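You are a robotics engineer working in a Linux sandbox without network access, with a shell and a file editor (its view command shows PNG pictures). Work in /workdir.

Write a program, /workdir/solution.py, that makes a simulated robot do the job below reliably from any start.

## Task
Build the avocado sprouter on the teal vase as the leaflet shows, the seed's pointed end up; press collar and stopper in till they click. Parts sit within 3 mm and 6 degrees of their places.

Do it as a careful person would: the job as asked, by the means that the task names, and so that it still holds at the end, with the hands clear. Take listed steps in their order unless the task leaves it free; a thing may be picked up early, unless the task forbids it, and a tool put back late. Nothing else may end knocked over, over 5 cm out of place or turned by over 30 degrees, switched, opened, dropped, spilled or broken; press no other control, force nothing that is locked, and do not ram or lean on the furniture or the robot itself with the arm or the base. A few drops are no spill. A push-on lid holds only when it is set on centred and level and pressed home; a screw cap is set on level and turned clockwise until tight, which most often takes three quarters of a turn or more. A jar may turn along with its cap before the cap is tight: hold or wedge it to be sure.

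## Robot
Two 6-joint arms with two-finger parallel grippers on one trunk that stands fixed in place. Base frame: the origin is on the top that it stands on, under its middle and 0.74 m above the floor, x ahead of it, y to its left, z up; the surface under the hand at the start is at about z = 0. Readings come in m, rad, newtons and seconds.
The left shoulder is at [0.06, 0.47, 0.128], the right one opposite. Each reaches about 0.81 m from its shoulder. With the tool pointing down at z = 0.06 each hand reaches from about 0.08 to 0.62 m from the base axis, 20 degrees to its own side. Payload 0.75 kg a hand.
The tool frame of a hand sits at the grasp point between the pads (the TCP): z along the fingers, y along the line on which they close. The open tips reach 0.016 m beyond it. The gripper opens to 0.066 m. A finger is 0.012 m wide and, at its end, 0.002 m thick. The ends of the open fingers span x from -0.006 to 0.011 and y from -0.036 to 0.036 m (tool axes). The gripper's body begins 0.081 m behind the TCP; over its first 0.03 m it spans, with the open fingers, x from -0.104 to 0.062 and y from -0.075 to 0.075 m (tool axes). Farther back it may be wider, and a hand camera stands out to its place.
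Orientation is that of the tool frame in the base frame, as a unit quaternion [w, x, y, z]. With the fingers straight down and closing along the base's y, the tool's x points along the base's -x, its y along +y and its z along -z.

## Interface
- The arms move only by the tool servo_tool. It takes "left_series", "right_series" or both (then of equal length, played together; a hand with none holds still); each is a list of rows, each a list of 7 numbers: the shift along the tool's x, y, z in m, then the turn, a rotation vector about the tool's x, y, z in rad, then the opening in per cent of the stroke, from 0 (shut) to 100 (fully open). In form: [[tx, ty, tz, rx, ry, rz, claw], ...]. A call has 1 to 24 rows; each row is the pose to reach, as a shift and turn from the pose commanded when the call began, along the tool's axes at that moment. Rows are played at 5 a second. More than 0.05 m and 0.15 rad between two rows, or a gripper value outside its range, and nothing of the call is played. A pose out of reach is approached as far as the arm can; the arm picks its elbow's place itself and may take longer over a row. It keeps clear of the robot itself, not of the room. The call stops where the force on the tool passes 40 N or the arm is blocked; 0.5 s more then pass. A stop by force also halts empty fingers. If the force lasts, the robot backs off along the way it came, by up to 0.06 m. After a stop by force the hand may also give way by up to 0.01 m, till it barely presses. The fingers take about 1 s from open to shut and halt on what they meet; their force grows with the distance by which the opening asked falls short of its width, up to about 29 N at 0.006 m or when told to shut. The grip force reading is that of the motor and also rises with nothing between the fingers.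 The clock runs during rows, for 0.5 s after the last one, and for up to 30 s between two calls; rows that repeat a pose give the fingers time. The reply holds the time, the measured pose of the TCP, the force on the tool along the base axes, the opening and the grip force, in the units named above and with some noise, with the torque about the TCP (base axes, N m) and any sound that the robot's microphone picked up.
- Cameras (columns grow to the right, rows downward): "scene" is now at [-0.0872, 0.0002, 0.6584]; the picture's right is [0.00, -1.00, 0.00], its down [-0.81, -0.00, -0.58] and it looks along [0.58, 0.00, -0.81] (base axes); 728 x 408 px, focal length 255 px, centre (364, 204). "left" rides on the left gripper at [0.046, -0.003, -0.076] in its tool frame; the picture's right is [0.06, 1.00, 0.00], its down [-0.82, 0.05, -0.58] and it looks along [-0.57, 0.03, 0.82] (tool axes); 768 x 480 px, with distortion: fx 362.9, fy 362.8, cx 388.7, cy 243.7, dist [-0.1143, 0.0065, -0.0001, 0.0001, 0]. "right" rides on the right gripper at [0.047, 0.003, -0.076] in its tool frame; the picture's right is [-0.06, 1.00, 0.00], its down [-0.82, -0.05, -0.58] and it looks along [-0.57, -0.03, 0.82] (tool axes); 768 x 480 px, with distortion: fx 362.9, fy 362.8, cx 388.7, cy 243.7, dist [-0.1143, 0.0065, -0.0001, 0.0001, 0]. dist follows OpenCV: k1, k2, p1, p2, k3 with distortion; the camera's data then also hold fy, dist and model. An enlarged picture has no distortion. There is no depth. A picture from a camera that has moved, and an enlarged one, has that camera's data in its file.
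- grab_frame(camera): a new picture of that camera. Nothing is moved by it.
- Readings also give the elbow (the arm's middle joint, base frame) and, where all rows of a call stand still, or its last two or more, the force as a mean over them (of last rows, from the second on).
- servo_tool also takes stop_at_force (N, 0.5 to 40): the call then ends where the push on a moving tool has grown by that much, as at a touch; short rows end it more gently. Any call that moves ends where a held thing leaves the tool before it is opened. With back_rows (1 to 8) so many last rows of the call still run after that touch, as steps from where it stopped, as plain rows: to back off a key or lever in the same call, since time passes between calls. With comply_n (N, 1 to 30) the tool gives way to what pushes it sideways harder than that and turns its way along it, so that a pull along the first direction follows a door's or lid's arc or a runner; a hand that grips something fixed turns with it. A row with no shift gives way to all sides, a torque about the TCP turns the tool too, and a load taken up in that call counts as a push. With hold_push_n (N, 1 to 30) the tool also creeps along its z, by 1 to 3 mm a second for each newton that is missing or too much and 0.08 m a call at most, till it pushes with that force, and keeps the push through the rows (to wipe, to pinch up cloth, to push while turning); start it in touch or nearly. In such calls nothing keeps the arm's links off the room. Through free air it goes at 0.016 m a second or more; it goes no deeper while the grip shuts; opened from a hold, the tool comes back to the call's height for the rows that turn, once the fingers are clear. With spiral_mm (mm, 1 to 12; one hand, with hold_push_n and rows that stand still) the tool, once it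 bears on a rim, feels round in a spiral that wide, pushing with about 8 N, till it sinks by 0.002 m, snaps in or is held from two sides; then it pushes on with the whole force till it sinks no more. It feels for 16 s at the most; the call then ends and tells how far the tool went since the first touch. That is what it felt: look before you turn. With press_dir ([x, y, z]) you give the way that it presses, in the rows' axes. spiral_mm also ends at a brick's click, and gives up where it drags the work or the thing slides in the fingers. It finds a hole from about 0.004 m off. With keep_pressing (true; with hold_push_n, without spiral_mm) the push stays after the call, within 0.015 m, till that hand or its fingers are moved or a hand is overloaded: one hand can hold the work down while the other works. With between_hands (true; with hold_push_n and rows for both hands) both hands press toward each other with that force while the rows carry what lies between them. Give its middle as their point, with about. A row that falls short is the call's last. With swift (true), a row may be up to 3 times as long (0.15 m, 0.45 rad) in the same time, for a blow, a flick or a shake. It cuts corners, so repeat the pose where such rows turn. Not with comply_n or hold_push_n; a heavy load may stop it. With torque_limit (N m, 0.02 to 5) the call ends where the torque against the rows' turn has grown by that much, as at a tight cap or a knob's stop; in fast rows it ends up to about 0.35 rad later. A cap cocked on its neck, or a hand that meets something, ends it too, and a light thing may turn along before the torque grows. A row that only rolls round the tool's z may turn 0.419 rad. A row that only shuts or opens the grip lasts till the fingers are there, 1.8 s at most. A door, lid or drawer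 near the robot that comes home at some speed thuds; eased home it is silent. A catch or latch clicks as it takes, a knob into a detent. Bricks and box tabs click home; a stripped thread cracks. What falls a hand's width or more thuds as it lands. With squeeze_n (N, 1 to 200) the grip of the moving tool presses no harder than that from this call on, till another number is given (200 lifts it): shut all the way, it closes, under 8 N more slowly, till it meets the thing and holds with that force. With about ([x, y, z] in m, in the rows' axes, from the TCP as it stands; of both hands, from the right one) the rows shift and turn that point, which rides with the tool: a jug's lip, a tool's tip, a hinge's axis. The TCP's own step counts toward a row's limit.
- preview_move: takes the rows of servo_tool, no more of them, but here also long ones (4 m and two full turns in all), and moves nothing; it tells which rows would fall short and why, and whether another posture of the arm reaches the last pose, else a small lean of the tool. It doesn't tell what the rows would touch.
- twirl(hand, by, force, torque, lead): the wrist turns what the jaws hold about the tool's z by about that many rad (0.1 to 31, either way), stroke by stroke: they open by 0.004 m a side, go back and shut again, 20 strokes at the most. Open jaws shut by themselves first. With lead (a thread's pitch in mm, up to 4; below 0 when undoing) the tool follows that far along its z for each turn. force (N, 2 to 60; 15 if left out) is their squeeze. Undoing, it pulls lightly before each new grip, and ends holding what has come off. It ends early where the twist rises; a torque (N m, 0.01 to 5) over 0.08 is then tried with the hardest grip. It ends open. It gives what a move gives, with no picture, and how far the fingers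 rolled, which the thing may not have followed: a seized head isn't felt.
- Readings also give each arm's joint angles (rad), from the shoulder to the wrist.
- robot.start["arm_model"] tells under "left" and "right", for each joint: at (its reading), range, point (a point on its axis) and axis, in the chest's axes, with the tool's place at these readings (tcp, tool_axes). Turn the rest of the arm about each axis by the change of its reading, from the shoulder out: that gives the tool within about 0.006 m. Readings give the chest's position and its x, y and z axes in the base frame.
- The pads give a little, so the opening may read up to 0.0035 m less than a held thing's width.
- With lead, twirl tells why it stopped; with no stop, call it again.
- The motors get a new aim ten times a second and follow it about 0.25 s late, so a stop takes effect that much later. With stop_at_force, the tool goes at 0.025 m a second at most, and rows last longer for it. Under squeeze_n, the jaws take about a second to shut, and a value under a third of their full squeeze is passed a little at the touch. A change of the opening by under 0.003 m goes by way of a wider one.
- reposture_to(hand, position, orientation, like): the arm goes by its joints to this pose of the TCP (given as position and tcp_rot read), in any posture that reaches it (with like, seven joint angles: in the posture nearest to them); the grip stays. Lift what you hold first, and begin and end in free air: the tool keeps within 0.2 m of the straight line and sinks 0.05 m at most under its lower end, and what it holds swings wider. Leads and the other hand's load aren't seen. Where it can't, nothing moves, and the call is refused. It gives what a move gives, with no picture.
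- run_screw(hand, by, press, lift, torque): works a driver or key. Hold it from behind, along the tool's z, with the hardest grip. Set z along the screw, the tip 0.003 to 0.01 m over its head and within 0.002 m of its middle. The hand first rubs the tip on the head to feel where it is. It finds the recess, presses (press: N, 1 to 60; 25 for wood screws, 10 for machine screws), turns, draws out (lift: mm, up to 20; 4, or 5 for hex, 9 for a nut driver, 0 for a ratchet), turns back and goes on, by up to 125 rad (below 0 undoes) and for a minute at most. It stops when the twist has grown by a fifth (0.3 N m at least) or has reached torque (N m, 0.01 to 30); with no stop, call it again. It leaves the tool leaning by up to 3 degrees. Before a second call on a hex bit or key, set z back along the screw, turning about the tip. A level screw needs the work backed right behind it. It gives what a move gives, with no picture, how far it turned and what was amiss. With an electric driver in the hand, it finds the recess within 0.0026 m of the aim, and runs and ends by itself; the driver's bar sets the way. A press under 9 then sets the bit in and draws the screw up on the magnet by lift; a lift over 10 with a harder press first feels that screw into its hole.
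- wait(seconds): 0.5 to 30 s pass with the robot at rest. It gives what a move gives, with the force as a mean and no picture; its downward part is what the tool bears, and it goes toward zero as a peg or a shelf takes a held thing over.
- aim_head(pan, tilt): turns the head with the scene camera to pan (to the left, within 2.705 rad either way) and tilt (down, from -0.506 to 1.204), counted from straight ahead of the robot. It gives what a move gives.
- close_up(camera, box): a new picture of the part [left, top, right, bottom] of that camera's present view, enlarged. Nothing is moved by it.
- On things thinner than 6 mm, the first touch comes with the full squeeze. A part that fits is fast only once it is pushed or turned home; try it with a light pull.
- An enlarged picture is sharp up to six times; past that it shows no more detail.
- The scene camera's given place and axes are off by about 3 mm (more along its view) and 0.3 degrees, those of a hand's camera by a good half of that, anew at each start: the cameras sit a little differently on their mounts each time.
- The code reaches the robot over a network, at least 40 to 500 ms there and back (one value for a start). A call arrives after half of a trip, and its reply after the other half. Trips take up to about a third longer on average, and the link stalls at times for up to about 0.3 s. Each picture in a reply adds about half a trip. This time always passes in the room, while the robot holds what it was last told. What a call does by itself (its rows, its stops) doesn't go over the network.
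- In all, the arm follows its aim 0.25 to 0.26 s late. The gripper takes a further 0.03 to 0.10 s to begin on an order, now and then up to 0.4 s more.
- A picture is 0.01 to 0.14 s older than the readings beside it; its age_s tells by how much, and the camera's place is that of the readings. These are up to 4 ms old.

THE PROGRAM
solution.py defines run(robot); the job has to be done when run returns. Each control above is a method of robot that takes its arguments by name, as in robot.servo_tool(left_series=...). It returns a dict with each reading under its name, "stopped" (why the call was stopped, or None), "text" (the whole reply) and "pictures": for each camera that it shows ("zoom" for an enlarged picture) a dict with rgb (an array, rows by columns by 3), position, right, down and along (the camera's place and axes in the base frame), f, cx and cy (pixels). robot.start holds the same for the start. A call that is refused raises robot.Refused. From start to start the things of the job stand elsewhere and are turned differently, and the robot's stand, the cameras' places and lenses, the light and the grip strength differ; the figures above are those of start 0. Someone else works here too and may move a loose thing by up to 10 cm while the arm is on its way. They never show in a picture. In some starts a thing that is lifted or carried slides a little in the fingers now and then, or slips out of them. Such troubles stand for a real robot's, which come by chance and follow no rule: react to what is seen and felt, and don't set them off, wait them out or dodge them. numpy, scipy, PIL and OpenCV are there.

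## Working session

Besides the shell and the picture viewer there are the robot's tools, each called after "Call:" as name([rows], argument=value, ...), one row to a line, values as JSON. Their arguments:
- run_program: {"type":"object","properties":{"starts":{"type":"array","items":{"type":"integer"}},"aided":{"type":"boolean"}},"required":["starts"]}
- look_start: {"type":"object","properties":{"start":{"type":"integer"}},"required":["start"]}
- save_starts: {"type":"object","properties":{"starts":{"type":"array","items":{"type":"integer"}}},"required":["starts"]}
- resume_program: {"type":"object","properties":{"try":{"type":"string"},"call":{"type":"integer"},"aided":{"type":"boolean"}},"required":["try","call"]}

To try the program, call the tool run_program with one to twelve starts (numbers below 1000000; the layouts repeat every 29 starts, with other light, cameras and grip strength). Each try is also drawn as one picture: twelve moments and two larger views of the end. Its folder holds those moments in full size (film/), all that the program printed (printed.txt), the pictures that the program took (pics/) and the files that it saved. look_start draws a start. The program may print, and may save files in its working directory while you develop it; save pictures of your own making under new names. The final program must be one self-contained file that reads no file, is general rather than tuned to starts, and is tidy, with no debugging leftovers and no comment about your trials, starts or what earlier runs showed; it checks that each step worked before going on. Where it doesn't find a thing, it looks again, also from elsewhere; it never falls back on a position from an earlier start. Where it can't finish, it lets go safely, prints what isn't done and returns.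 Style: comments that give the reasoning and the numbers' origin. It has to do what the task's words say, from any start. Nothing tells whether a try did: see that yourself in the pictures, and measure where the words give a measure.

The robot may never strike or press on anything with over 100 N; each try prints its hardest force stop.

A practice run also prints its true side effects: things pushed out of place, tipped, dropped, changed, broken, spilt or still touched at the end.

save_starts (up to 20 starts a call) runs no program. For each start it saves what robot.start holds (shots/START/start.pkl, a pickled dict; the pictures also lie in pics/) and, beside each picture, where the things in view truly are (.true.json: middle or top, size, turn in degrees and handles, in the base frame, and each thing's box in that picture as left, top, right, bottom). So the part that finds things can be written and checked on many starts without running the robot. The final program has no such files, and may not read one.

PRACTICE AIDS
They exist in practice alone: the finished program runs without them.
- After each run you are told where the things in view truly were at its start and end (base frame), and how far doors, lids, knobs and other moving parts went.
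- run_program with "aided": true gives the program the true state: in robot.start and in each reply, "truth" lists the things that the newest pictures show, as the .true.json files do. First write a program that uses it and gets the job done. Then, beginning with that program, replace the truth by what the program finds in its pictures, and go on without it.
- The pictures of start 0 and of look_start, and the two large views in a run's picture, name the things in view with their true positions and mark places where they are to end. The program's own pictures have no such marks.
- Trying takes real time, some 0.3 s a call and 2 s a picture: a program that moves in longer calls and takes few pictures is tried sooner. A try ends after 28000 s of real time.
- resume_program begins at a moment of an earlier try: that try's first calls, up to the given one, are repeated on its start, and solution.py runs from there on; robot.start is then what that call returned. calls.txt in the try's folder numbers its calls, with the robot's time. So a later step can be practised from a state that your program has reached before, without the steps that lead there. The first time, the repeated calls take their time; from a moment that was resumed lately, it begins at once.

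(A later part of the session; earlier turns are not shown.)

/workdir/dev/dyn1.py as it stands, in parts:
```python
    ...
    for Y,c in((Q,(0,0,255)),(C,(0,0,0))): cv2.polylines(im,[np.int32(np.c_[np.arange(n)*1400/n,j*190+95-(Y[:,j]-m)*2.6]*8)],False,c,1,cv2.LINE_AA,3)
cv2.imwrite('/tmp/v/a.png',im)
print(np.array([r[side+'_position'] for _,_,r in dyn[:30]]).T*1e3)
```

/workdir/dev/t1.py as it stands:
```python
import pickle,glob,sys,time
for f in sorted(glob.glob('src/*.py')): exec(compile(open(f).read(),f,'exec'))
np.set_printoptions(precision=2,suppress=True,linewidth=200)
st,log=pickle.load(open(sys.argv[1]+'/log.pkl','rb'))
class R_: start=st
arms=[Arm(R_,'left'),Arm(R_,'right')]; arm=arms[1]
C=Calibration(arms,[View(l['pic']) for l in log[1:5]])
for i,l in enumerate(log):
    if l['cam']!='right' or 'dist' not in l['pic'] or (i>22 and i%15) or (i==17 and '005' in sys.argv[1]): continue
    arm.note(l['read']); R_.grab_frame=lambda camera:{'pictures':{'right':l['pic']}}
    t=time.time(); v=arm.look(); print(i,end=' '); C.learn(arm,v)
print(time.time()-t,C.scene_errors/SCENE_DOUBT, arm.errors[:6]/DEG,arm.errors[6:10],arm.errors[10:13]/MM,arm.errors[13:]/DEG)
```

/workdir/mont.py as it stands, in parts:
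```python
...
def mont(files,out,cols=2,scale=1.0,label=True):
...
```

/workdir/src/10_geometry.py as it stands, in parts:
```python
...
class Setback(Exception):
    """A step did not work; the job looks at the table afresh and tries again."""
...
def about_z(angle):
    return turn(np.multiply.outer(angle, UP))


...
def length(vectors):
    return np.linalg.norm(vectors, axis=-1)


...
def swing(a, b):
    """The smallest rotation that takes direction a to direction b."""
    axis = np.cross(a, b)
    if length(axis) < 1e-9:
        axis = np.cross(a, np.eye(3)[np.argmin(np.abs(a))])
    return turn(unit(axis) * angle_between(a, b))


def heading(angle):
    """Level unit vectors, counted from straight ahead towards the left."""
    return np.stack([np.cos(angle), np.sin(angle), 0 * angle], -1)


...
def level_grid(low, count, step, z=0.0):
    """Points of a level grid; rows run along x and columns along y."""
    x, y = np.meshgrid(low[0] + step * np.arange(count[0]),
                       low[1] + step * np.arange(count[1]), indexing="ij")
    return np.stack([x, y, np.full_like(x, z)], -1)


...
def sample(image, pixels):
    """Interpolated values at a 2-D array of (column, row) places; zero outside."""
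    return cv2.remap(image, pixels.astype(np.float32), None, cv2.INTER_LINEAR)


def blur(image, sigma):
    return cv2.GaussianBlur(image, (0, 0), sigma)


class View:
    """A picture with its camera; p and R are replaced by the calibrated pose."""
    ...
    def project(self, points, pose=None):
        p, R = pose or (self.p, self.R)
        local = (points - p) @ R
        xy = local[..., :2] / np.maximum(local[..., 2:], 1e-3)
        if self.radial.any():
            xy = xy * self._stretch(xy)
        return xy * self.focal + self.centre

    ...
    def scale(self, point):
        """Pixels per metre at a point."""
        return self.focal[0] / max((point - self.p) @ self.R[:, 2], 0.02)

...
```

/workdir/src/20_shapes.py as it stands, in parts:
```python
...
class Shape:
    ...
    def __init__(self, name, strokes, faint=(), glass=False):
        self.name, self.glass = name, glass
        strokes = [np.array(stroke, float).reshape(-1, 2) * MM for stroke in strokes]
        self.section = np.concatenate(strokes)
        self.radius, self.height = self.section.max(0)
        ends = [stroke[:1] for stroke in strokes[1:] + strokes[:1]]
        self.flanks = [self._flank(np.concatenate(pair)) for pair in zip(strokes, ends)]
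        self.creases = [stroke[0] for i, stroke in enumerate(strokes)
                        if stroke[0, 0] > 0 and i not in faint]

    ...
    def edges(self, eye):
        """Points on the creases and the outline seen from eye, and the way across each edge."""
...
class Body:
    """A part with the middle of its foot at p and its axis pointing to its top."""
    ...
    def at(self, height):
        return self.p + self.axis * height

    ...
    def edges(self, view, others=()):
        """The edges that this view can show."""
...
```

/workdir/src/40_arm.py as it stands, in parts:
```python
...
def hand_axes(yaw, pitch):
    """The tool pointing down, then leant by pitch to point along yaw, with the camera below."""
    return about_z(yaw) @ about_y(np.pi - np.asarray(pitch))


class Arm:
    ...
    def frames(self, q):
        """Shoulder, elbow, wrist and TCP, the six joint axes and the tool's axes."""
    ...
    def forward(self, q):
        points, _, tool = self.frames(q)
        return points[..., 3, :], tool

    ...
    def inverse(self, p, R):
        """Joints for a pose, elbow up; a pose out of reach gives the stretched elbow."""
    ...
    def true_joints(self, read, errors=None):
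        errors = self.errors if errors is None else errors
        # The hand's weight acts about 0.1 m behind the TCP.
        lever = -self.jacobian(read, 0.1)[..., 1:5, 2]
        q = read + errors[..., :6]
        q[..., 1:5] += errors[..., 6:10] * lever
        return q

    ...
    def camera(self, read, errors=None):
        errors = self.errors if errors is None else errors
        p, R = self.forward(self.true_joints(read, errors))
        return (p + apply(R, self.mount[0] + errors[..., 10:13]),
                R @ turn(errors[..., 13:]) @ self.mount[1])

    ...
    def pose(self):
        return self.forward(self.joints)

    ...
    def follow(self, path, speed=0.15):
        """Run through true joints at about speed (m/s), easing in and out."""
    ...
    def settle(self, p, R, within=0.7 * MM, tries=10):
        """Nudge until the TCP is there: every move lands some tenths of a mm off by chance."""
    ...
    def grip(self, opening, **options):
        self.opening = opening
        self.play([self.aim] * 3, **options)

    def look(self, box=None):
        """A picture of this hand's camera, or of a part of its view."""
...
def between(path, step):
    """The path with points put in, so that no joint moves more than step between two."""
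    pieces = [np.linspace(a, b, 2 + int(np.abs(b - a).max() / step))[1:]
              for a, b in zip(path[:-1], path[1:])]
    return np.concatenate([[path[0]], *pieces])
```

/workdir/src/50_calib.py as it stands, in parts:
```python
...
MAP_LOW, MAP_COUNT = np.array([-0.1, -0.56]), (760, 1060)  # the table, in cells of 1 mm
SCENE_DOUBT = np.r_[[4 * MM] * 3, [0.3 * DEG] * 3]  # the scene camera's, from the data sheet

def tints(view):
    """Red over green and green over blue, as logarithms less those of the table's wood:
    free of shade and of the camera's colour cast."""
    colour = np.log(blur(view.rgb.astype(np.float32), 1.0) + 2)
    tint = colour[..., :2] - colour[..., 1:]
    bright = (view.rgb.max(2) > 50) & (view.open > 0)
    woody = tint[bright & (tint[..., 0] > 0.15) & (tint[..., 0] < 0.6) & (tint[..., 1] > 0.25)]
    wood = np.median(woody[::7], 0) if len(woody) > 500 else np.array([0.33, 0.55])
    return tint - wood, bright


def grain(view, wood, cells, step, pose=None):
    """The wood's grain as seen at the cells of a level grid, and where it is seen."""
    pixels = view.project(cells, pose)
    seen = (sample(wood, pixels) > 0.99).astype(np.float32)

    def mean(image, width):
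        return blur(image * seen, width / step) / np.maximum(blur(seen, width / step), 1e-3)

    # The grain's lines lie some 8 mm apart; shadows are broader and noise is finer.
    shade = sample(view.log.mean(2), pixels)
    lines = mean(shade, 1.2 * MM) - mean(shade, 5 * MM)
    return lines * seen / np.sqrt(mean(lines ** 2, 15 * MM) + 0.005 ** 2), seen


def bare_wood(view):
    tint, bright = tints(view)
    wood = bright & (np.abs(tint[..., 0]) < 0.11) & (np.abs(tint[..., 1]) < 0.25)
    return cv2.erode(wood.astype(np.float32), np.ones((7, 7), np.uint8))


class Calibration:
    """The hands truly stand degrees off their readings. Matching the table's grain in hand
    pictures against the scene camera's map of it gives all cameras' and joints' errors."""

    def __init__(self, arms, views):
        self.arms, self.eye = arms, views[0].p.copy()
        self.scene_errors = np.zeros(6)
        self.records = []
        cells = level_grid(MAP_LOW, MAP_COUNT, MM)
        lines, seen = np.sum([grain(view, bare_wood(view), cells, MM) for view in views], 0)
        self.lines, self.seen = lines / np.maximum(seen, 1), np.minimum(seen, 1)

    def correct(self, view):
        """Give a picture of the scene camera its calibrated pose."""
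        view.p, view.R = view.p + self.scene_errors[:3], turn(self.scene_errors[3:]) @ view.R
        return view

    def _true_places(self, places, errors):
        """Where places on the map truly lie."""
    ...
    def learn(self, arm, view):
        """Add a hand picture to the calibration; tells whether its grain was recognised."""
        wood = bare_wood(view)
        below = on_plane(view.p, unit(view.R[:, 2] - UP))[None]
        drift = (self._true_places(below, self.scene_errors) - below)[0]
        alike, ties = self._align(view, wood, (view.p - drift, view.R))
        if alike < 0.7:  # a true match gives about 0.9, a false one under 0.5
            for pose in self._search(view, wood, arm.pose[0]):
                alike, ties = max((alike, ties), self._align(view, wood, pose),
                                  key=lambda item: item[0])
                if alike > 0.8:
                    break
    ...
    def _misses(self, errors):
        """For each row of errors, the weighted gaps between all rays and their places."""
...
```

```bash
cd /workdir; python3 - <<'E'
import re
s=open('src/50_calib.py').read()
a=s.index('def tints'); b=s.index('def grain')
s=s[:a]+'''def tints(view):
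    """Red over green and green over blue as logarithms, which shade leaves alone, and where
    the picture is bright enough to tell them."""
    colour = blur(view.rgb.astype(np.float32), 1.0) + 2
    return np.log(colour[..., :2] / colour[..., 1:]), (colour.max(2) > 42) & (view.open > 0)


def wood_tint(view, places):
    """The tint that this camera gives the table; colours are judged against it."""
    tint, bright = tints(view)
    values = sample(np.dstack([tint, bright]).astype(np.float32), view.project(places[None]))[0]
    values = values[values[:, 2] > 0.99, :2]
    return np.median(values, 0) if len(values) > 50 else None


'''+s[b:]
a=s.index('def bare_wood'); b=s.index('class Calibration')
s=s[:a]+'''def bare_wood(view):
    tint, bright = tints(view)
    wood = bright & (np.abs(tint - view.wood) < [0.14, 0.3]).all(2)
    return cv2.erode(wood.astype(np.float32), np.ones((7, 7), np.uint8))


'''+s[b:]
s=s.replace('''        cells = level_grid(MAP_LOW, MAP_COUNT, MM)
''','''        # Between the two arms' feet most of what the scene camera sees is table.
        middle = level_grid([0.05, -0.3], (35, 65), 10 * MM).reshape(-1, 3)
        self.wood = {"scene": wood_tint(overview, middle)}
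        views = [self.correct(view) for view in views]
        cells = level_grid(MAP_LOW, MAP_COUNT, MM)
''').replace('def __init__(self, arms, views):','def __init__(self, arms, overview, views):').replace('views[0].p.copy()','overview.p.copy()')
s=s.replace('''np.minimum(seen, 1)

''','''np.minimum(seen, 1)
        self.bare = cells[::8, ::8][self.seen[::8, ::8] > 0]

''',1).replace('''@ view.R
        return view
''','''@ view.R
        view.wood = self.wood["scene"]
        return view
''').replace('''        wood = bare_wood(view)
        below''','''        if self.wood.get(arm.side) is None:
            self.wood[arm.side] = wood_tint(view, self.bare)
        view.wood = self.wood[arm.side]
        if view.wood is None:
            return False
        wood = bare_wood(view)
        below''')
open('src/50_calib.py','w').write(s)
E
sed -i 's/C=Calibration(arms,/C=Calibration(arms,View(log[0]["pic"]),/' dev/t1.py;  python3 dev/t1.py runs/005_start0 | head -12; python3 dev/t1.py runs/006_start0
cat > src/60_room.py <<'E'


# ------------------------------------------------------------------ keeping clear

TRAY_HALF = np.array([90, 120]) * MM
TRAY_FLOOR, TRAY_RIM, TRAY_WALL = 5 * MM, 14.5 * MM, 8 * MM
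LEAFLET_WIDTH, LEAFLET_DEPTH, LEAFLET_TOP, LEAFLET_SLOPE = 0.42, 0.2, 0.265, 60 * DEG
WALL_AHEAD, WALL_RIGHT = 0.70, -0.625  # the table stands in a corner of the room
POLE = np.array([[0, 0, 0], [-0.13, 0, 0.65]])  # the mast that carries the head
# Balls (x, y, z, radius in mm) round the gripper's rail, its camera, the bracket opposite
# and its motor, in the tool frame; read off pictures of the hand.
GRIPPER = np.array(
    [(x, y, -92, 17) for x in (-20, -2, 16) for y in range(-62, 63, 25)]
    + [(51, 0, -84, 14), (-80, 0, -122, 33), (-45, 0, -135, 18)]
    + [(0, 0, z, 36) for z in (-130, -165, -200)]) * MM


def box_gap(local, half):
    """Signed distance to a box about the origin, in any number of dimensions."""
    beyond = np.abs(local) - half
    return length(np.maximum(beyond, 0)) + np.minimum(beyond.max(-1), 0)


def drum_gap(points, foot, axis, radius, height):
    along = (points - foot) @ axis
    out = length(points - foot - along[..., None] * axis)
    return box_gap(np.stack([out, along - height / 2], -1), [radius, height / 2])


def rod_gap(points, start, end, radius):
    share = np.clip((points - start) @ (end - start) / length(end - start) ** 2, 0, 1)
    return length(points - start - share[..., None] * (end - start)) - radius


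def finger_balls(opening):
    """Points along the edges of both fingers, closest at the tips, and their carriages."""
    shares = np.array([0, 0.08, 0.17, 0.3, 0.45, 0.62, 0.8, 1])[:, None, None]
    points = (FINGER[:4] + shares * (FINGER[4:8] - FINGER[:4])).reshape(-1, 3)
    balls = np.r_[np.c_[points, np.zeros(len(points))],
                  np.array([(-10, 10, -65, 17), (15, 10, -65, 17)]) * MM] + [0, opening / 2, 0, 0]
    return np.r_[balls, balls * [1, -1, 1, 1]]


def body_balls(body):
    """Points round a body's foot, waist and top."""
    ring = heading(np.arange(8) * np.pi / 4) @ swing(UP, body.axis).T * body.shape.radius
    points = np.concatenate([ring + body.at(share * body.shape.height) for share in (0, 0.5, 1)])
    return np.c_[points, np.zeros(len(points))]


class Room:
    """What is known to stand on the table, and how near an arm comes to it."""

    def __init__(self, arms):
        self.arms = arms
        self.bodies = {}  # by shape; a held part is its arm's load instead
        self.tray = None  # its middle and its axes
        self.leaflet = None  # the middle of its front edge and its axes

    def floor(self, points):
        """The height of what a part at these points stands on."""
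        if self.tray is None:
            return 0 * points[..., 2]
        local = ((points - self.tray[0]) @ self.tray[1])[..., :2]
        return TRAY_FLOOR * (box_gap(local, TRAY_HALF) < 0)

    def gaps(self, points, skip=()):
        """Distance from points to the nearest thing other than the table and the arms' links."""
        gaps = [WALL_AHEAD - points[..., 0], points[..., 1] - WALL_RIGHT,
                drum_gap(points, POLE[0], UP, 0.055, 0.035), rod_gap(points, *POLE, 0.035)]
        for arm in self.arms:
            foot = arm.shoulder * [1, 1, 0]
            gaps += [drum_gap(points, foot, UP, 0.11, 0.012), drum_gap(points, foot, UP, 0.075, 0.15)]
        for shape, body in self.bodies.items():
            if shape not in skip:
                gaps += [drum_gap(points, body.at(low), body.axis, radius, high - low)
                         for radius, low, high in shape.drums]
        if self.tray is not None:
            edge = box_gap(((points - self.tray[0]) @ self.tray[1])[..., :2], TRAY_HALF)
            gaps.append(box_gap(np.stack([edge + TRAY_WALL / 2, points[..., 2]], -1),
                                [TRAY_WALL / 2, TRAY_RIM]))
        if self.leaflet is not None:
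            local = (points - self.leaflet[0]) @ self.leaflet[1]
            gaps.append(np.maximum(
                local @ [-np.sin(LEAFLET_SLOPE), 0, np.cos(LEAFLET_SLOPE)],
                box_gap(local - [LEAFLET_DEPTH / 2, 0, 0],
                        [LEAFLET_DEPTH / 2, LEAFLET_WIDTH / 2, LEAFLET_TOP])))
        return np.min(gaps, 0)

    @staticmethod
    def _balls(arm, q, in_hand):
        joints, _, tool = arm.frames(q)
        hand = joints[..., 3:, :] + in_hand[:, :3] @ np.swapaxes(tool, -1, -2)
        shares = np.linspace(0.2, 1, 6)[:, None]
        links = [joints[..., i:i + 1, :] * (1 - shares) + joints[..., i + 1:i + 2, :] * shares
                 for i in (0, 1)]
        # The upper arm's lower half stands over its own foot and can meet nothing.
        points = np.concatenate([hand, links[0][..., 3:, :], links[1]], -2)
        return points, np.r_[in_hand[:, 3], [0.045] * 9]

    def clearance(self, arm, q, opening, load=None, skip=()):
        """For each row of true joints, the least gap of arm, hand and load; -1 out of range."""
        # The fingers are placed to a millimetre; the rest is given 6 mm more.
        in_hand = [finger_balls(opening), GRIPPER + [0, 0, 0, 6 * MM]]
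        if load is not None:
            in_hand.append(body_balls(load))
        points, radii = self._balls(arm, q, np.concatenate(in_hand))
        gaps = np.minimum(self.gaps(points, skip), points[..., 2] - self.floor(points))
        for other in self.arms:
            if other is not arm:
                joints = other.frames(other.joints)[0]
                for start, end, radius in zip(joints, joints[1:], (0.05, 0.05, 0.11)):
                    gaps = np.minimum(gaps, rod_gap(points, start, end, radius))
        read = q - arm.errors[:6]
        in_range = ((read > JOINT_LOW) & (read < JOINT_HIGH)).all(-1)
        return np.where(in_range, (gaps - radii).min(-1), -1.0)

    def shaft(self, arm, q, rise):
        """Joints for going straight up from q, as far as the arm reaches."""
        p, R = arm.forward(q)
        path = arm.inverse(p + np.outer(np.linspace(0, rise, 2 + int(rise / 0.01)), UP), R)
        read = path - arm.errors[:6]
        in_range = ((read > JOINT_LOW) & (read < JOINT_HIGH)).all(-1)
        return path[:max(1, np.cumprod(in_range).sum())]

    def route(self, arm, goal, skip=()):
        """The shortest clear path found to the true joints goal: straight up, across by the
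        joints, if need be by way of a drawn-in posture, and straight down."""
        start, paths = arm.joints, []
        rises = (0, 0.03, 0.07, 0.12, 0.18, 0.25)
        ups, downs = ([self.shaft(arm, q, rise) for rise in rises] for q in (start, goal))

        def clear(path):
            return self.clearance(arm, between(path, 0.03), max(arm.opening, arm.width),
                                  arm.load, skip)

        # Close to a thing, a shaft only has to come no closer than its foot is.
        ups, downs = ([path for path in shafts if len(path) == 1 or
                       clear(path).min() > min(clear(path[:1])[0] - MM, 5 * MM)]
                      for shafts in (ups, downs))
        for up in ups:
            for down in downs:
                a, b = up[-1], down[-1]
                high = [np.r_[q[0], -0.45, 1.55, 0, 1.7, (a[5] + b[5]) / 2] for q in (a, b)]
                lifted = (a + b) / 2 + [0, -0.25, 0, 0, 0, 0]
                for vias in ([], [lifted], [np.mean(high, 0)], high):
                    paths.append((up, np.array([a, *vias, b]), down[::-1]))
        paths.sort(key=lambda path: length(np.diff(np.concatenate(path)[:, :3], axis=0)).sum())
        # At speed the soft joints cut corners by up to 2 cm.
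        for margin, speed in ((25 * MM, 0.15), (12 * MM, 0.06)):
            for path in paths:
                gaps = clear(path[1])
                run = np.r_[0, np.cumsum(length(np.diff(arm.forward(between(path[1], 0.03))[0], axis=0)))]
                allowed = np.minimum(margin, np.minimum(gaps[0] + 0.3 * run, gaps[-1] + 0.3 * (run[-1] - run)) - MM)
                if (gaps > allowed).all() and gaps[-1] > 0:
                    return np.concatenate(path), speed
        raise Setback(f"no clear way for the {arm.side} arm")
E
python3 - <<'E'
s=open('/workdir/src/20_shapes.py').read()
s=s.replace('''        ends = [''','''        # Stacked drums (radius, low, high) that hold the part, for keeping clear of it.
        outside = self.section[:np.argmax(self.section[:, 1]) + 1]
        levels = np.linspace(0, self.height, 2 + int(self.height / 0.025))
        self.drums = [(np.interp(np.linspace(low, high, 9), *outside.T[::-1]).max(), low, high)
                      for low, high in zip(levels, levels[1:])]
        ends = [''')
open('/workdir/src/20_shapes.py','w').write(s)
E
cat > dev/e4.py <<'E'
import pickle
NAMES={'sprouting vase':VASE,'cork collar':COLLAR,'seed cradle':CRADLE,'avocado seed':SEED,'glass dome':DOME,'vent stopper':STOPPER}
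def from_truth(room,tr):
    for t in tr:
        c=np.array(t['centre'])
        if t['name'] in NAMES: s=NAMES[t['name']]; room.bodies[s]=Body(s,c-UP*s.height/2)
        elif 'tray' in t['name']: room.tray=(c*[1,1,0],about_z((t['yaw']+90)*DEG))
        elif 'leaflet' in t['name']: R=about_z((t['yaw']+90)*DEG); room.leaflet=(c*[1,1,0]-R[:,0]*0.102,R)
def run(robot):
    arms=[Arm(robot,'left'),Arm(robot,'right')]; room=Room(arms); from_truth(room,robot.start['truth']); log=[]
    def go(a,q): a.follow(*room.route(a,q))
    park=np.array([0,-0.45,1.55,0,1.7,0])
    for a in arms: a.follow([a.joints+[0,-.3,0,0,0,0],park])
    robot.aim_head(pan=0,tilt=1.1)
    r=robot.grab_frame(camera='scene'); from_truth(room,r['truth']); ov=View(r['pictures']['scene'])
    def zoom(P):
        uv=ov.project(np.array(P)); lo=np.maximum(uv.min(0),0); hi=np.minimum(uv.max(0),ov.size)
        r=robot.close_up(camera='scene',box=[int(x) for x in (*lo,*hi)]); from_truth(room,r['truth']); return View(r['pictures']['zoom'])
    vs=[zoom([[x,y,0] for x in xs for y in ys]) for xs in((-.06,.22),(.22,.62)) for ys in((-.48,-.03),(-.03,.42))]
    C=Calibration(arms,ov,vs)
    for a,sg in zip(arms,(1,-1)):
        for p,y,pi in (([.25,.25,.22],-50,0),([.18,.15,.16],-130,10),([.2,.22,.16],10,30)):
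            try: go(a,a.inverse(np.array(p)*[1,sg,1],hand_axes(sg*y*DEG,pi*DEG)))
            except Setback as e: print(e); continue
            C.learn(a,a.look())
        for o in (66,45,25,5):
            a.grip(o*MM); v=a.look([150,60,620,354]); log.append(('finger',a.side,v,a.width))
        a.grip(STROKE)
        for s in (VASE,)+PARTS:
            b=room.bodies[s]
            if (b.p[1]>-0.05)!=(sg>0): continue
            for k,(pi,dy) in enumerate(((0,0),(25,40),(50,-30),(55,40))):
                b=room.bodies[s]
                tgt=b.middle if s.height<.05 else b.at(s.height*.8); az=np.arctan2(*(tgt-a.shoulder)[1::-1])
                for d in (0,15,-15,30,-30,45,-45,60,-60,80,-80):
                    R=hand_axes(az+(dy+d)*DEG,pi*DEG); p=tgt-R[:,2]*(s.radius+.015)+UP*(.012 if pi>30 else .02); q=a.inverse(p,R)
                    if room.clearance(a,q[None],STROKE)[0]>.008: break
                else: print('none',s.name,pi); continue
                try: go(a,q)
                except Setback as e: print(e); continue
                e0=a.pose[0]-p; n=a.reply['clock']; ok=a.settle(p,R); print(s.name,pi,np.round(e0/MM,1),ok,round(a.reply['clock']-n,1),np.round((a.pose[0]-p)/MM,1))
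                C.learn(a,a.look()); v=a.look([150,0,620,294] if s.height<.05 else [80,0,690,380]); log.append((s.name,a.side,v,room.bodies[s].p))
                if k in(0,3): v=zoom(b.middle+np.array([[.07,.07,0],[-.07,-.07,0]])); log.append((s.name,'scene',v,room.bodies[s].p))
        go(a,park)
    out=[]
    for n,c,v,x in log:
        if c=='scene': C.correct(v)
        else: a=arms[c=='right']; v.p,v.R=a.camera(v.read); v.tool=a.forward(a.true_joints(v.read))
        d=dict(v.__dict__); del d['log']; d['open']=d['open'].astype(bool); out.append((n,c,d,x))
    print(np.round(C.scene_errors/SCENE_DOUBT,2)); [print(np.round(a.errors/ARM_DOUBT,2)) for a in arms]
    pickle.dump(out,open('views.pkl','wb'))
E
cat src/*.py dev/e4.py > solution.py
```

```text
5 learn right 0.94 30 moved [ 0.3  1.  -2.8] [-4.26 -2.96 -1.26] rms 0.34
6 learn right 0.93 22 moved [-0.7 -1.1  0.1] [ 0.01 -0.06 -0.02] rms 0.33
7 learn right 0.88 17 moved [ 4.1 -0.2 -1. ] [-0.06 -0.02  0.01] rms 0.31
8 learn right 0.87 22 moved [-1.2  0.9  0. ] [-0.03 -0.05 -0.06] rms 0.32
9 learn right 0.92 34 moved [-0.4  3.3 -0.9] [-0.01 -0.05 -0.04] rms 0.6
10 learn right 0.84 23 moved [-0.4 -2.5 -0.4] [-0.09  0.06 -0.02] rms 0.6
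11 learn right 0.85 23 moved [-0.3 -0.6 -0.6] [-0.04  0.06 -0.  ] rms 0.59
12 learn right 0.8 17 moved [2.1 1.1 0.3] [-0.04  0.21  0.01] rms 0.59
13 learn right 0.78 20 moved [-0.4 -0.7 -1.1] [-0.18  0.07 -0.09] rms 0.7
14 learn right 0.88 20 moved [-0.1 -0.4 -0.8] [-0.14  0.26  0.09] rms 0.69
15 learn right 0.88 27 moved [-0.1  0.   0.2] [ 0.08  0.01 -0.03] rms 0.68
16 learn right 0.93 36 moved [-0.7  0.2  0.7] [ 0.09 -0.    0.02] rms 0.65
5 learn right 0.79 22 moved [-0.9  4.7  1.4] [-3.05 -4.67 -1.26] rms 0.27
8 learn right 0.82 32 moved [ 2.9 -2.6 -1. ] [ 1.02  0.29 -0.69] rms 0.26
11 learn right 0.78 21 moved [ 1.  -1.8 -0.1] [-0.2   0.09 -0.12] rms 0.3
14 learn right 0.69 19 moved [-1.2  0.5 -1.2] [-0.06 -0.25 -0.14] rms 0.44
17 learn right 0.82 11 moved [3.8 0.9 0.9] [ 0.24 -0.55 -0.17] rms 0.5
19 learn right 0.66 14 moved [-0.3 -0.5 -0.5] [-0.12  0.03 -0.08] rms 0.49
21 learn right 0.78 16 moved [ 0.1 -0.4  0.2] [-0.04  0.03 -0.12] rms 0.52
0.1200857162475586 [ 0.74 -1.28  1.09  0.46  0.23  0.16] [ 0.97  1.47 -0.95 -4.98  0.25  2.97] [-0.02  0.03 -0.05 -0.07] [ 1.03  0.13 -1.19] [-0.05 -0.05  0.01]
```

Call:
run_program(starts=[26], aided=true)

```text
start 26: the program ran to its end; ended at 355 s after 207 calls; force stops 0; side effects: none; picture: runs/008_start26/film.png
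truly, at the start (base frame, m): sprouting vase middle [0.291, 0.147, 0.056], turned -89.0 degrees; seed cradle middle [0.354, 0.033, 0.01], turned -140.0 degrees; avocado seed middle [0.177, -0.077, 0.022], turned 93.0 degrees; glass dome middle [0.258, 0.031, 0.042], turned 139.0 degrees; cork collar middle [0.447, -0.126, 0.011], turned 179.0 degrees; vent stopper middle [0.331, -0.192, 0.017], turned -119.0 degrees; sprouter parts tray middle [0.322, -0.17, 0.007], turned -90.0 degrees; sprouter leaflet middle [0.602, 0.028, 0.133], turned -92.0 degrees
truly, at the end (base frame, m): sprouting vase middle [0.376, 0.171, 0.056], turned -91.0 degrees; seed cradle middle [0.354, 0.033, 0.01], turned -140.0 degrees; avocado seed middle [0.177, -0.077, 0.022], turned 93.0 degrees; glass dome middle [0.258, 0.031, 0.042], turned 139.0 degrees; cork collar middle [0.447, -0.126, 0.011], turned 179.0 degrees; vent stopper middle [0.331, -0.192, 0.017], turned -119.0 degrees
 left 0.97 14 moved [ 0.7 -1.4  0.1] [ 0.12 -0.19  0.11] rms 0.27
cradle 0 [-0.7 -0.3  1.7] True 2.2 [ 0.4  0.1 -0. ]
learn left 0.83 19 moved [ 1.1 -0.1  0.5] [-0.09 -0.02  0.04] rms 0.44
cradle 25 [ 2.   1.1 -7.8] True 7.8 [-0.   0.1  0.6]
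learn left 0.83 17 moved [-0.   0.2  0.1] [0.02 0.01 0.  ] rms 0.43
none cradle 50
none cradle 55
dome 0 [ 1.8  2.  -0.1] True 1.1 [-0.3  0.5  0.2]
learn left 0.87 23 moved [-0.6 -0.1  0.4] [-0.01  0.01 -0.03] rms 0.52
dome 25 [ 1.4  0.8 -1.9] True 5.7 [-0.   0.   0.9]
learn left 0.84 17 moved [-0.4  0.7  0.2] [ 0.    0.01 -0.02] rms 0.54
dome 50 [-0.9 -0.2 -0. ] True 5.6 [ 0.3  0.4 -0.4]
learn left 0.71 9 moved [-0.4  0.1  0.1] [ 0.04  0.01 -0.05] rms 0.6
dome 55 [ 2.2 -0.1  0.5] True 1.4 [-0.  -0.6 -0.2]
learn left 0.89 6 moved [0.2 0.  0.1] [ 0.01 -0.02  0.04] rms 0.6
learn right 0.78 32 moved [-6.8 -8.2 -1.3] [-2.01 -2.97 -0.69] rms 0.61
learn right 0.78 27 moved [-0.4  5.3 -0.3] [ 0.29 -0.71  0.39] rms 0.63
learn right 0.76 26 moved [-1.7 10.5 -2.3] [-0.26 -0.46  0.48] rms 0.73
collar 0 [-1.7  0.5  1.5] False 11.1 [-0.9  0.1 -0. ]
learn right 0.87 11 moved [  2.3   0.1 -14.2] [-0.75  1.11  0.12] rms 0.75
collar 25 [-1.6  2.4 -0.6] True 5.8 [-0.3 -0.6 -0.2]
learn right 0.79 8 moved [ 0.4 -0.2 -0.1] [ 0.01 -0.06  0.  ] rms 0.74
collar 50 [ 1.2 -0.6 -0.5] True 5.8 [-0.3 -0.6  0.1]
learn right 0.0 0 
collar 55 [-0.8  1.6  0.8] True 3.4 [-0.  -0.4 -0.6]
learn right 0.0 0 
seed 0 [ 1.8 -0.3 -1.9] True 3.6 [ 0.4 -0.3 -0.2]
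learn right 0.85 20 moved [-0.5  0.2 -1.4] [-0.05  0.04  0.01] rms 0.75
seed 25 [-0.1  0.2 -0. ] True 0.0 [-0.1  0.2 -0. ]
learn right 0.87 26 moved [-0.4 -0.   0.2] [-0.    0.02  0.02] rms 0.73
seed 50 [ 3.6 -0.3  0.3] True 1.3 [ 0.5  0.1 -0.1]
learn right 0.87 9 moved [0.3 0.4 0.1] [ 0.09 -0.11 -0.17] rms 0.73
seed 55 [-0.8  1.6  1.9] True 1.1 [-0.1  0.4 -0.8]
learn right 0.0 0 
stopper 0 [0.  1.2 0.3] True 1.2 [ 0.4  0.4 -0.1]
learn right 0.74 17 moved [ 0.   0.5 -0.1] [ 0.01 -0.01 -0.01] rms 0.74
stopper 25 [-1.8  2.   0.6] True 6.7 [-0.2 -0.5  0.1]
learn right 0.69 12 moved [ 0.1 -0.2  0.1] [-0.03 -0.06  0.01] rms 0.78
stopper 50 [ 1.1 -0.5  0.9] True 2.2 [ 0.1 -0.6 -0.5]
learn right 0.32 6 
stopper 55 [-1.4  2.2  1.6] False 11.2 [-0.2 -0.4 -0.2]
learn right 0.0 0 
[ 0.29 -2.94  0.73 -0.5   0.64  2.92]
[ 0.51 -0.2   0.1  -1.06  0.43 -1.33  0.14  0.16 -0.34 -0.44  0.06  1.26
  0.79  0.61 -1.04 -0.17]
[ 0.43 -0.02 -0.   -0.93 -0.23  0.43  0.09  0.15  0.46  0.38  0.22  0.05
  1.11 -0.45 -0.64  0.02]
```

```bash
cd /workdir; cat > dev/lib.py <<'E'
import pickle,glob,sys,time,json,os
for f in sorted(glob.glob('/workdir/src/*.py')): exec(compile(open(f).read(),f,'exec'))
sys.path.insert(0,'/workdir'); from mont import mont
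np.set_printoptions(precision=2,suppress=True,linewidth=200)
def loadpic(f):
    d=json.load(open(f[:-4]+'.json')); d['rgb']=cv2.imread(f)[...,::-1].copy(); return d
def mkview(d):
    v=View.__new__(View); v.__dict__.update(d); v.open=v.open.astype(np.float32); v.log=np.log(v.rgb.astype(np.float32)+12); return v
def draw(v,bodies,crop=None,size=420,gam=0.8):
    im=(255*(v.rgb[...,::-1]/255.)**gam).astype(np.uint8)
    if crop is None: c=v.size/2; k=1; W,H=v.size
    else: c=v.project(crop[0]); k=size/2/(crop[1]*v.scale(crop[0])); W=H=size
    M=np.array([[k,0,W/2-k*c[0]],[0,k,H/2-k*c[1]]]); im=cv2.warpAffine(im,M,(int(W),int(H)),flags=cv2.INTER_CUBIC)
    op=cv2.warpAffine(v.open,M,(int(W),int(H)))>.5; im[cv2.Canny(op.astype(np.uint8)*255,50,100)>0]=(255,0,255)
    for b in bodies:
        P,_=b.edges(v,[o for o in bodies if o is not b])
        for u in v.project(P)@M[:,:2].T+M[:,2]: cv2.circle(im,tuple(np.int32(u*16)),12,(0,255,0),-1,cv2.LINE_AA,4)
    return im
E
cat > dev/t2.py <<'E'
exec(open('dev/lib.py').read())
D=sys.argv[1]; st=pickle.load(open('shots/%s/start.pkl'%D.split('start')[1],'rb'))
class R_: start=st
arms=[Arm(R_,'left'),Arm(R_,'right')]; print(arms[0].mount[0],arms[1].mount[0],arms[0].links,arms[1].links)
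F=sorted(glob.glob(D+'/pics/*.png'))[3:]
C=Calibration(arms,View(loadpic(F[0])),[View(loadpic(f)) for f in F[1:5]])
cv2.imwrite('/tmp/v/map.png',np.uint8(np.clip(128+50*C.lines,0,255))[::-1,::-1])
for f in F:
    sd=f[:-4].split('_')[-1]
    if sd in('left','right'):
        arm=arms[sd=='right']; pic=loadpic(f); v=View(pic); R=v.R@arm.mount[1].T; arm.read=arm.inverse(v.p-R@arm.mount[0],R)
        R_.grab_frame=lambda camera:{'pictures':{sd:pic}}
        v=arm.look(); C.learn(arm,v)
pickle.dump((C.records,C.eye,C.scene_errors,[a.errors for a in arms]),open(D+'/rec.pkl','wb'))
E
cat > dev/t3.py <<'E'
exec(open('dev/lib.py').read())
from scipy.optimize import least_squares
D=sys.argv[1]; st=pickle.load(open('shots/%s/start.pkl'%D.split('start')[1],'rb'))
class R_: start=st
arms=[Arm(R_,'left'),Arm(R_,'right')]
rec,eye,se,ae=pickle.load(open(D+'/rec.pkl','rb')); C=Calibration.__new__(Calibration); C.eye=eye; C.arms=arms; C.records=rec
sh=[a.shoulder.copy() for a in arms]; ln=[a.links.copy() for a in arms]
doubt=np.r_[SCENE_DOUBT,ARM_DOUBT,ARM_DOUBT]
for name,ex in (('plain',np.zeros(12)),('base',np.tile([.005]*3+[0]*3,2)),('links',np.tile([0]*3+[.003]*3,2)),('both',np.tile([.005]*3+[.003]*3,2))):
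    def res(x):
        e=(x[38:]*ex).reshape(2,6)
        for i,a in enumerate(arms): a.shoulder=sh[i]+e[i,:3]; a.links=ln[i]+e[i,3:]
        return np.r_[C._misses(x[None,:38]*doubt)[0],x]
    s=least_squares(res,np.r_[np.r_[se,ae[0],ae[1]]/doubt,np.zeros(12)],loss='soft_l1',max_nfev=12)
    x=s.x; print(name,round(s.cost,1),'scene',x[:6],'extra',x[38:]*ex*1e3); print('   L',x[6:22]); print('   R',x[22:38])
E
python3 dev/t2.py runs/008_start26 | head -1;  python3 dev/t3.py runs/008_start26
```

```text
[ 0.05 -0.   -0.08] [ 0.05  0.   -0.08] [0.31 0.3  0.2 ] [0.31 0.3  0.2 ]
plain 185.5 scene [ 0.16 -2.55  0.57 -0.67  0.75  2.76] extra [0. 0. 0. 0. 0. 0. 0. 0. 0. 0. 0. 0.]
   L [ 0.49 -0.29  0.22 -1.08  0.42 -1.35  0.19  0.01 -0.07 -0.36  0.18  1.34  1.28  0.38 -1.49 -0.11]
   R [ 0.42 -0.03 -0.09 -0.92 -0.21  0.43  0.11  0.43  0.78  0.57  0.51  0.96  1.15 -0.03 -1.   -0.03]
base 156.0 scene [-0.04 -0.85  1.77 -0.52  0.82  0.94] extra [ 4.69 10.    0.8  -0.    0.    0.   -4.12 -0.42 -4.22  0.    0.    0.  ]
   L [ 0.37 -0.08  0.02 -1.07  0.44 -1.33  0.03  0.12 -0.17 -0.52  0.09  1.01  0.66  0.42 -1.08 -0.1 ]
   R [ 0.28  0.21 -0.21 -0.9  -0.12  0.43 -0.1  -0.   -0.09 -0.31 -0.07  1.63 -0.81 -0.03 -0.07 -0.05]
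links 156.1 scene [ 0.36 -1.79  0.02 -1.    0.8   2.61] extra [ 0.    0.   -0.   -5.72 -2.41 -0.4  -0.    0.    0.   -2.63 -1.46  0.81]
   L [ 0.52 -0.2  -0.02 -1.07  0.46 -1.32  0.16  0.3  -0.49 -0.47 -0.29  0.99 -0.13  0.71 -0.82 -0.1 ]
   R [ 0.44  0.2  -0.27 -0.91 -0.16  0.45 -0.1   0.43  0.56  0.22  0.21  1.28  0.16  0.06 -0.6  -0.04]
both 147.2 scene [ 0.06 -1.33  0.21 -0.45  0.72  0.81] extra [ 3.7   3.7   1.43 -5.31 -1.48 -0.03 -4.57  2.21 -7.01 -0.61 -3.51 -1.59]
   L [ 0.37 -0.15 -0.01 -1.07  0.46 -1.31  0.13  0.23 -0.38 -0.49 -0.25  1.05 -0.03  0.63 -0.85 -0.1 ]
   R [ 0.29  0.21 -0.17 -0.91 -0.13  0.46 -0.13 -0.08  0.08 -0.32 -0.09  1.62 -0.33 -0.01 -0.23 -0.05]
```

View /tmp/v/map.png

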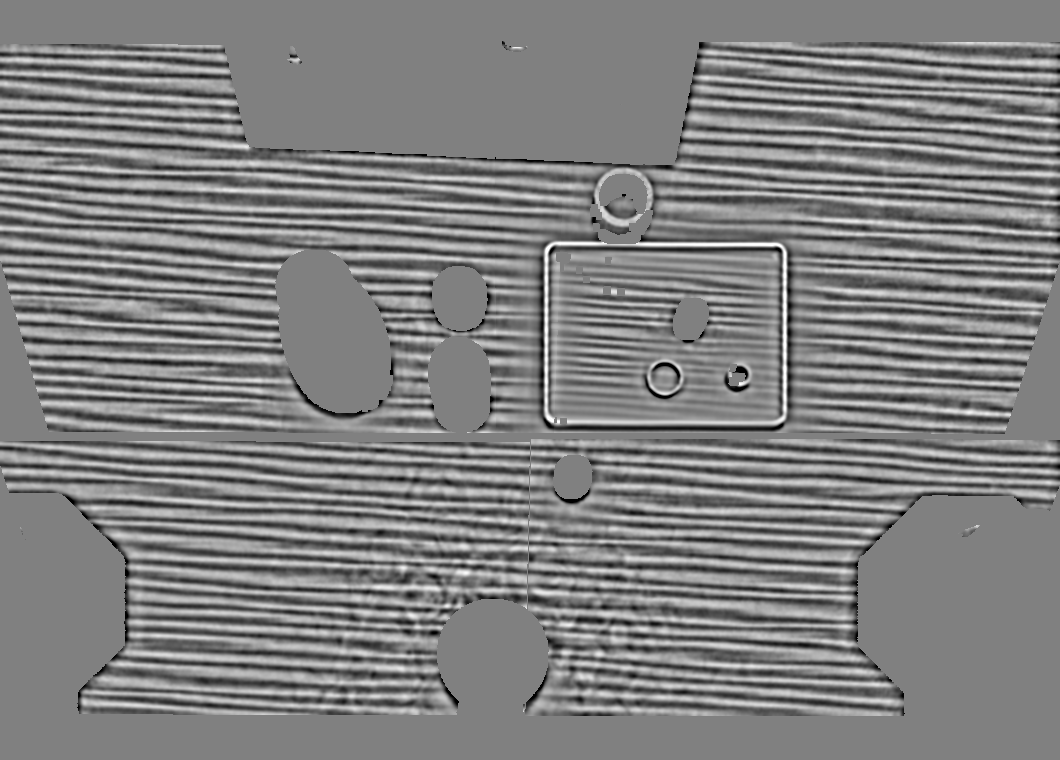

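```bash
cd /workdir; cat > dev/t4.py <<'E'
exec(open('dev/lib.py').read())
cols={'vase':(160,160,0),'cradle':(0,200,220),'seed':(20,50,110),'dome':(255,120,120),'stopper':(0,0,255),'tray':(0,180,0),'leaflet':(128,128,128),'wood':(0,0,0),'collar':(255,0,255)}
ims={k:np.full((700,900,3),255,np.uint8) for k in('scene','hand')}; W=[]
for s in range(29):
  for cam in('scene','left','right'):
    v=View(loadpic(f'shots/{s}/pics/000_{cam}.png')); T={t['name'].split()[-1]:t for t in json.load(open(f'shots/{s}/pics/000_{cam}.true.json'))['things']}
    mid=level_grid([0.05,-.3],(35,65),.01).reshape(-1,3)
    if 'tray' in T: mid=mid[(np.abs(mid-T['tray']['centre'])[:,:2]>[.12,.15]).any(1)]
    w=wood_tint(v,mid); t,b=tints(v)
    if w is None: continue
    W.append((cam=='scene',*w,v.focal[0])); im=ims['scene' if cam=='scene' else 'hand']
    for n in list(T)+['wood']:
        if n=='wood': px=v.project(mid[::23])
        else:
            bx=np.array(T[n]['box'],float); 
            if cam!='scene' and (bx[:2].min()<=0 or bx[2]>=767 or bx[3]>=479): continue
            px=(bx[:2]+bx[2:])/2+(np.random.rand(12,2)-.5)*(bx[2:]-bx[:2])*.3
        for x,y in np.int32(px):
            if 0<=x<v.size[0] and 0<=y<v.size[1] and b[y,x]:
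                d=t[y,x]-w; cv2.circle(im,(int(500+d[0]*250),int(480-d[1]*250)),1,cols[n],-1)
for im in ims.values():
    for g in np.arange(-2,2,.5):
        cv2.line(im,(int(500+g*250),0),(int(500+g*250),700),(210,210,210)); cv2.line(im,(0,int(480-g*250)),(900,int(480-g*250)),(210,210,210)); cv2.putText(im,'%.1f'%g,(int(500+g*250),695),0,.4,(0,0,0)); cv2.putText(im,'%.1f'%g,(0,int(480-g*250)),0,.4,(0,0,0))
mont(list(ims.values()),'/tmp/v/a.png',2,.85)
W=np.array(W)
for k in(1,0): print(W[W[:,0]==k].min(0),W[W[:,0]==k].max(0))
E
python3 dev/t4.py
```

```text
Traceback (most recent call last):
  File "/workdir/dev/t4.py", line 15, in <module>
    bx=np.array(T[n]['box'],float);
                ~~~~^^^^^^^
KeyError: 'box'
```

View /tmp/v/a.png

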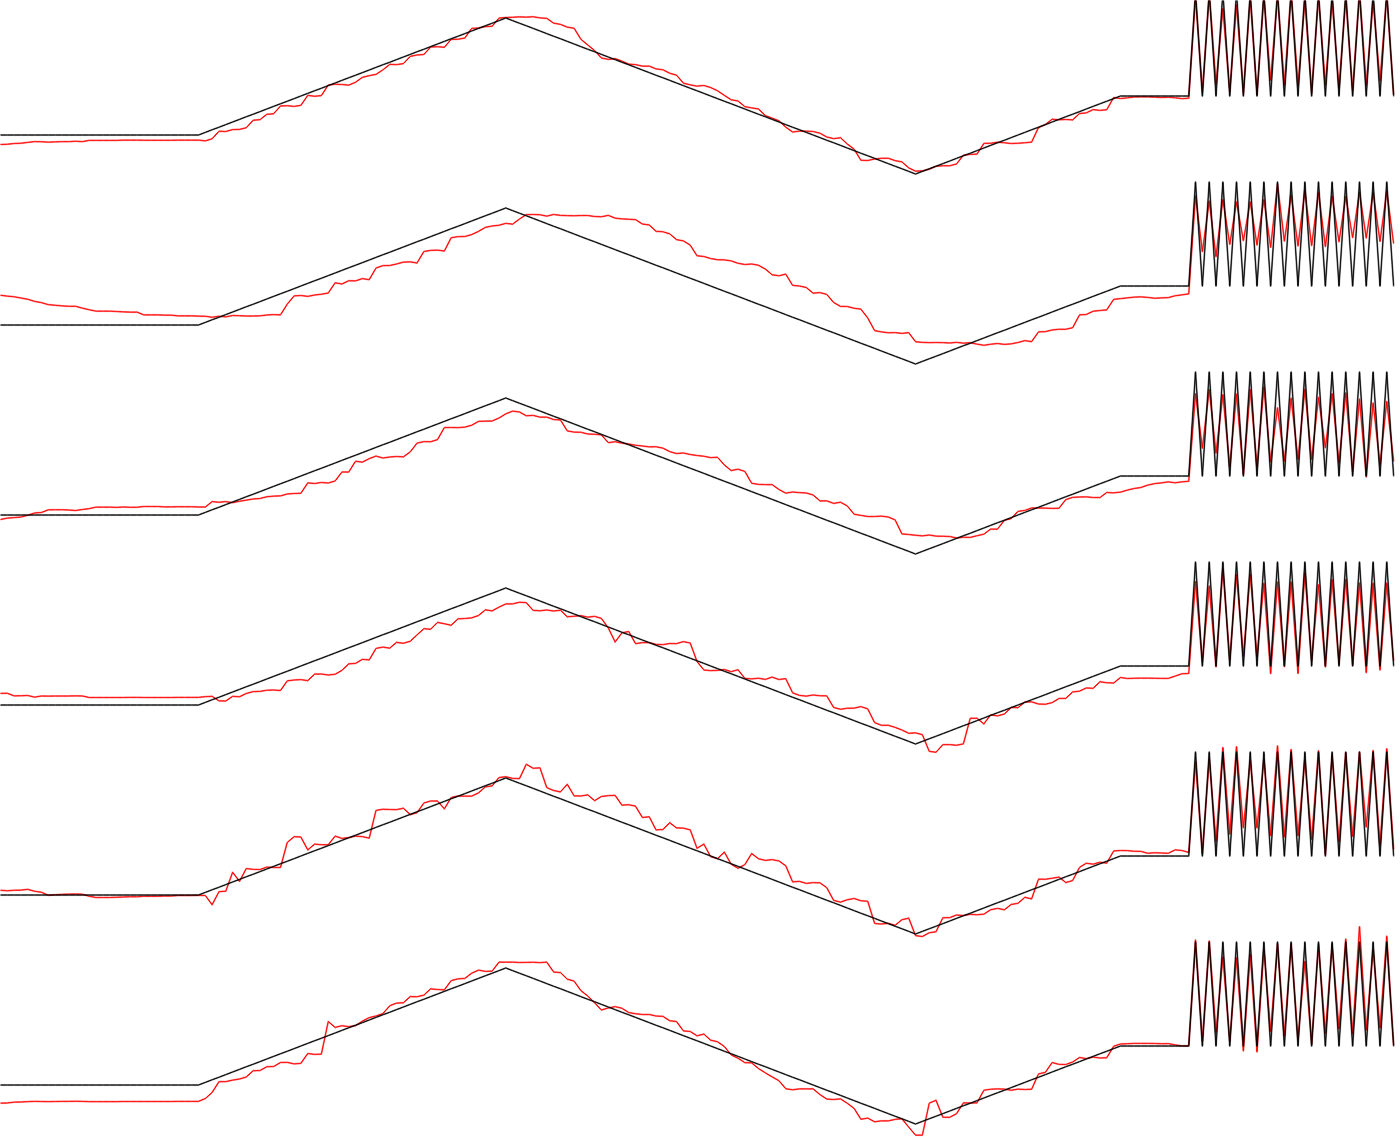

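```bash
cd /workdir; rm /tmp/v/*.png; sed -i "s/        if n=='wood': px=v.project(mid\[::23\])/&\n        elif 'box' not in T[n]: continue/" dev/t4.py; python3 dev/t4.py
cat > dev/e5.py <<'E'
import pickle
def run(robot):
    arms=[Arm(robot,'left'),Arm(robot,'right')]
    park=np.array([0,-0.45,1.55,0,1.7,0])
    for a in arms: a.follow([a.joints+[0,-.3,0,0,0,0],park])
    robot.aim_head(pan=0,tilt=1.1)
    r=robot.grab_frame(camera='scene'); ov=View(r['pictures']['scene']); tr=[r['truth']]
    for xs in((-.09,.22),(.2,.7)):
        for ys in((-.5,-.04),(-.06,.4)):
            uv=ov.project(np.array([[x,y,0] for x in xs for y in ys])); lo=np.maximum(uv.min(0),0); hi=np.minimum(uv.max(0),ov.size)
            r=robot.close_up(camera='scene',box=[int(x) for x in (*lo,*hi)]); tr.append(r['truth'])
    pickle.dump(tr,open('truth.pkl','wb'))
E
cat src/*.py dev/e5.py > solution.py
cat > dev/t5.py <<'E'
exec(open('dev/lib.py').read())
V=pickle.load(open('runs/008_start26/views.pkl','rb')); ims=[]
for s in (VASE,)+PARTS:
    if s.name not in sys.argv[1:]: continue
    vs=[(c,mkview(d),x) for n,c,d,x in V if n==s.name]
    for c,v,x in [t for t in vs if t[0]!='scene'][-3:]+[t for t in vs if t[0]=='scene'][-1:]:
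        b=fit(Body(s,vs[-1][2]),[v],[.004,.004,.001],1e-4,reach=.004); print(s.name,c,(b.p-vs[-1][2])*1e3,round(b.score,2))
        ims.append(draw(v,[b],(b.middle,1.2*np.hypot(s.radius,s.height/2)),400))
mont(ims,'/tmp/v/b.png',4)
E
python3 dev/t5.py vase dome seed cradle
```

```text
[  1.     0.21   0.38 243.2 ] [  1.     0.34   0.5  339.  ]
[  0.     0.17   0.31 362.9 ] [  0.     0.41   0.55 362.9 ]
vase left [-2.7   1.4  -0.07] 0.39
vase left [-5.26  1.58 -0.64] 0.61
vase left [-5.5   2.24 -0.85] 0.62
vase scene [2.24 0.09 0.08] 0.17
cradle left [-2.03  0.23 -0.18] 0.69
cradle left [-2.27  1.44 -0.16] 0.39
cradle scene [-2.   -0.69 -0.06] 0.44
seed right [-0.53 -4.8   1.88] 0.59
seed right [-5.11 -5.33  1.3 ] 0.7
seed right [ 0.5  -7.31  0.42] 0.68
seed scene [-0.85 -3.69  0.17] 0.48
dome left [-4.02  1.56  0.34] 0.42
dome left [-1.71  1.82  0.15] 0.46
dome left [-3.09  1.35 -0.09] 0.38
dome scene [-3.63 -1.95 -0.1 ] 0.4
```

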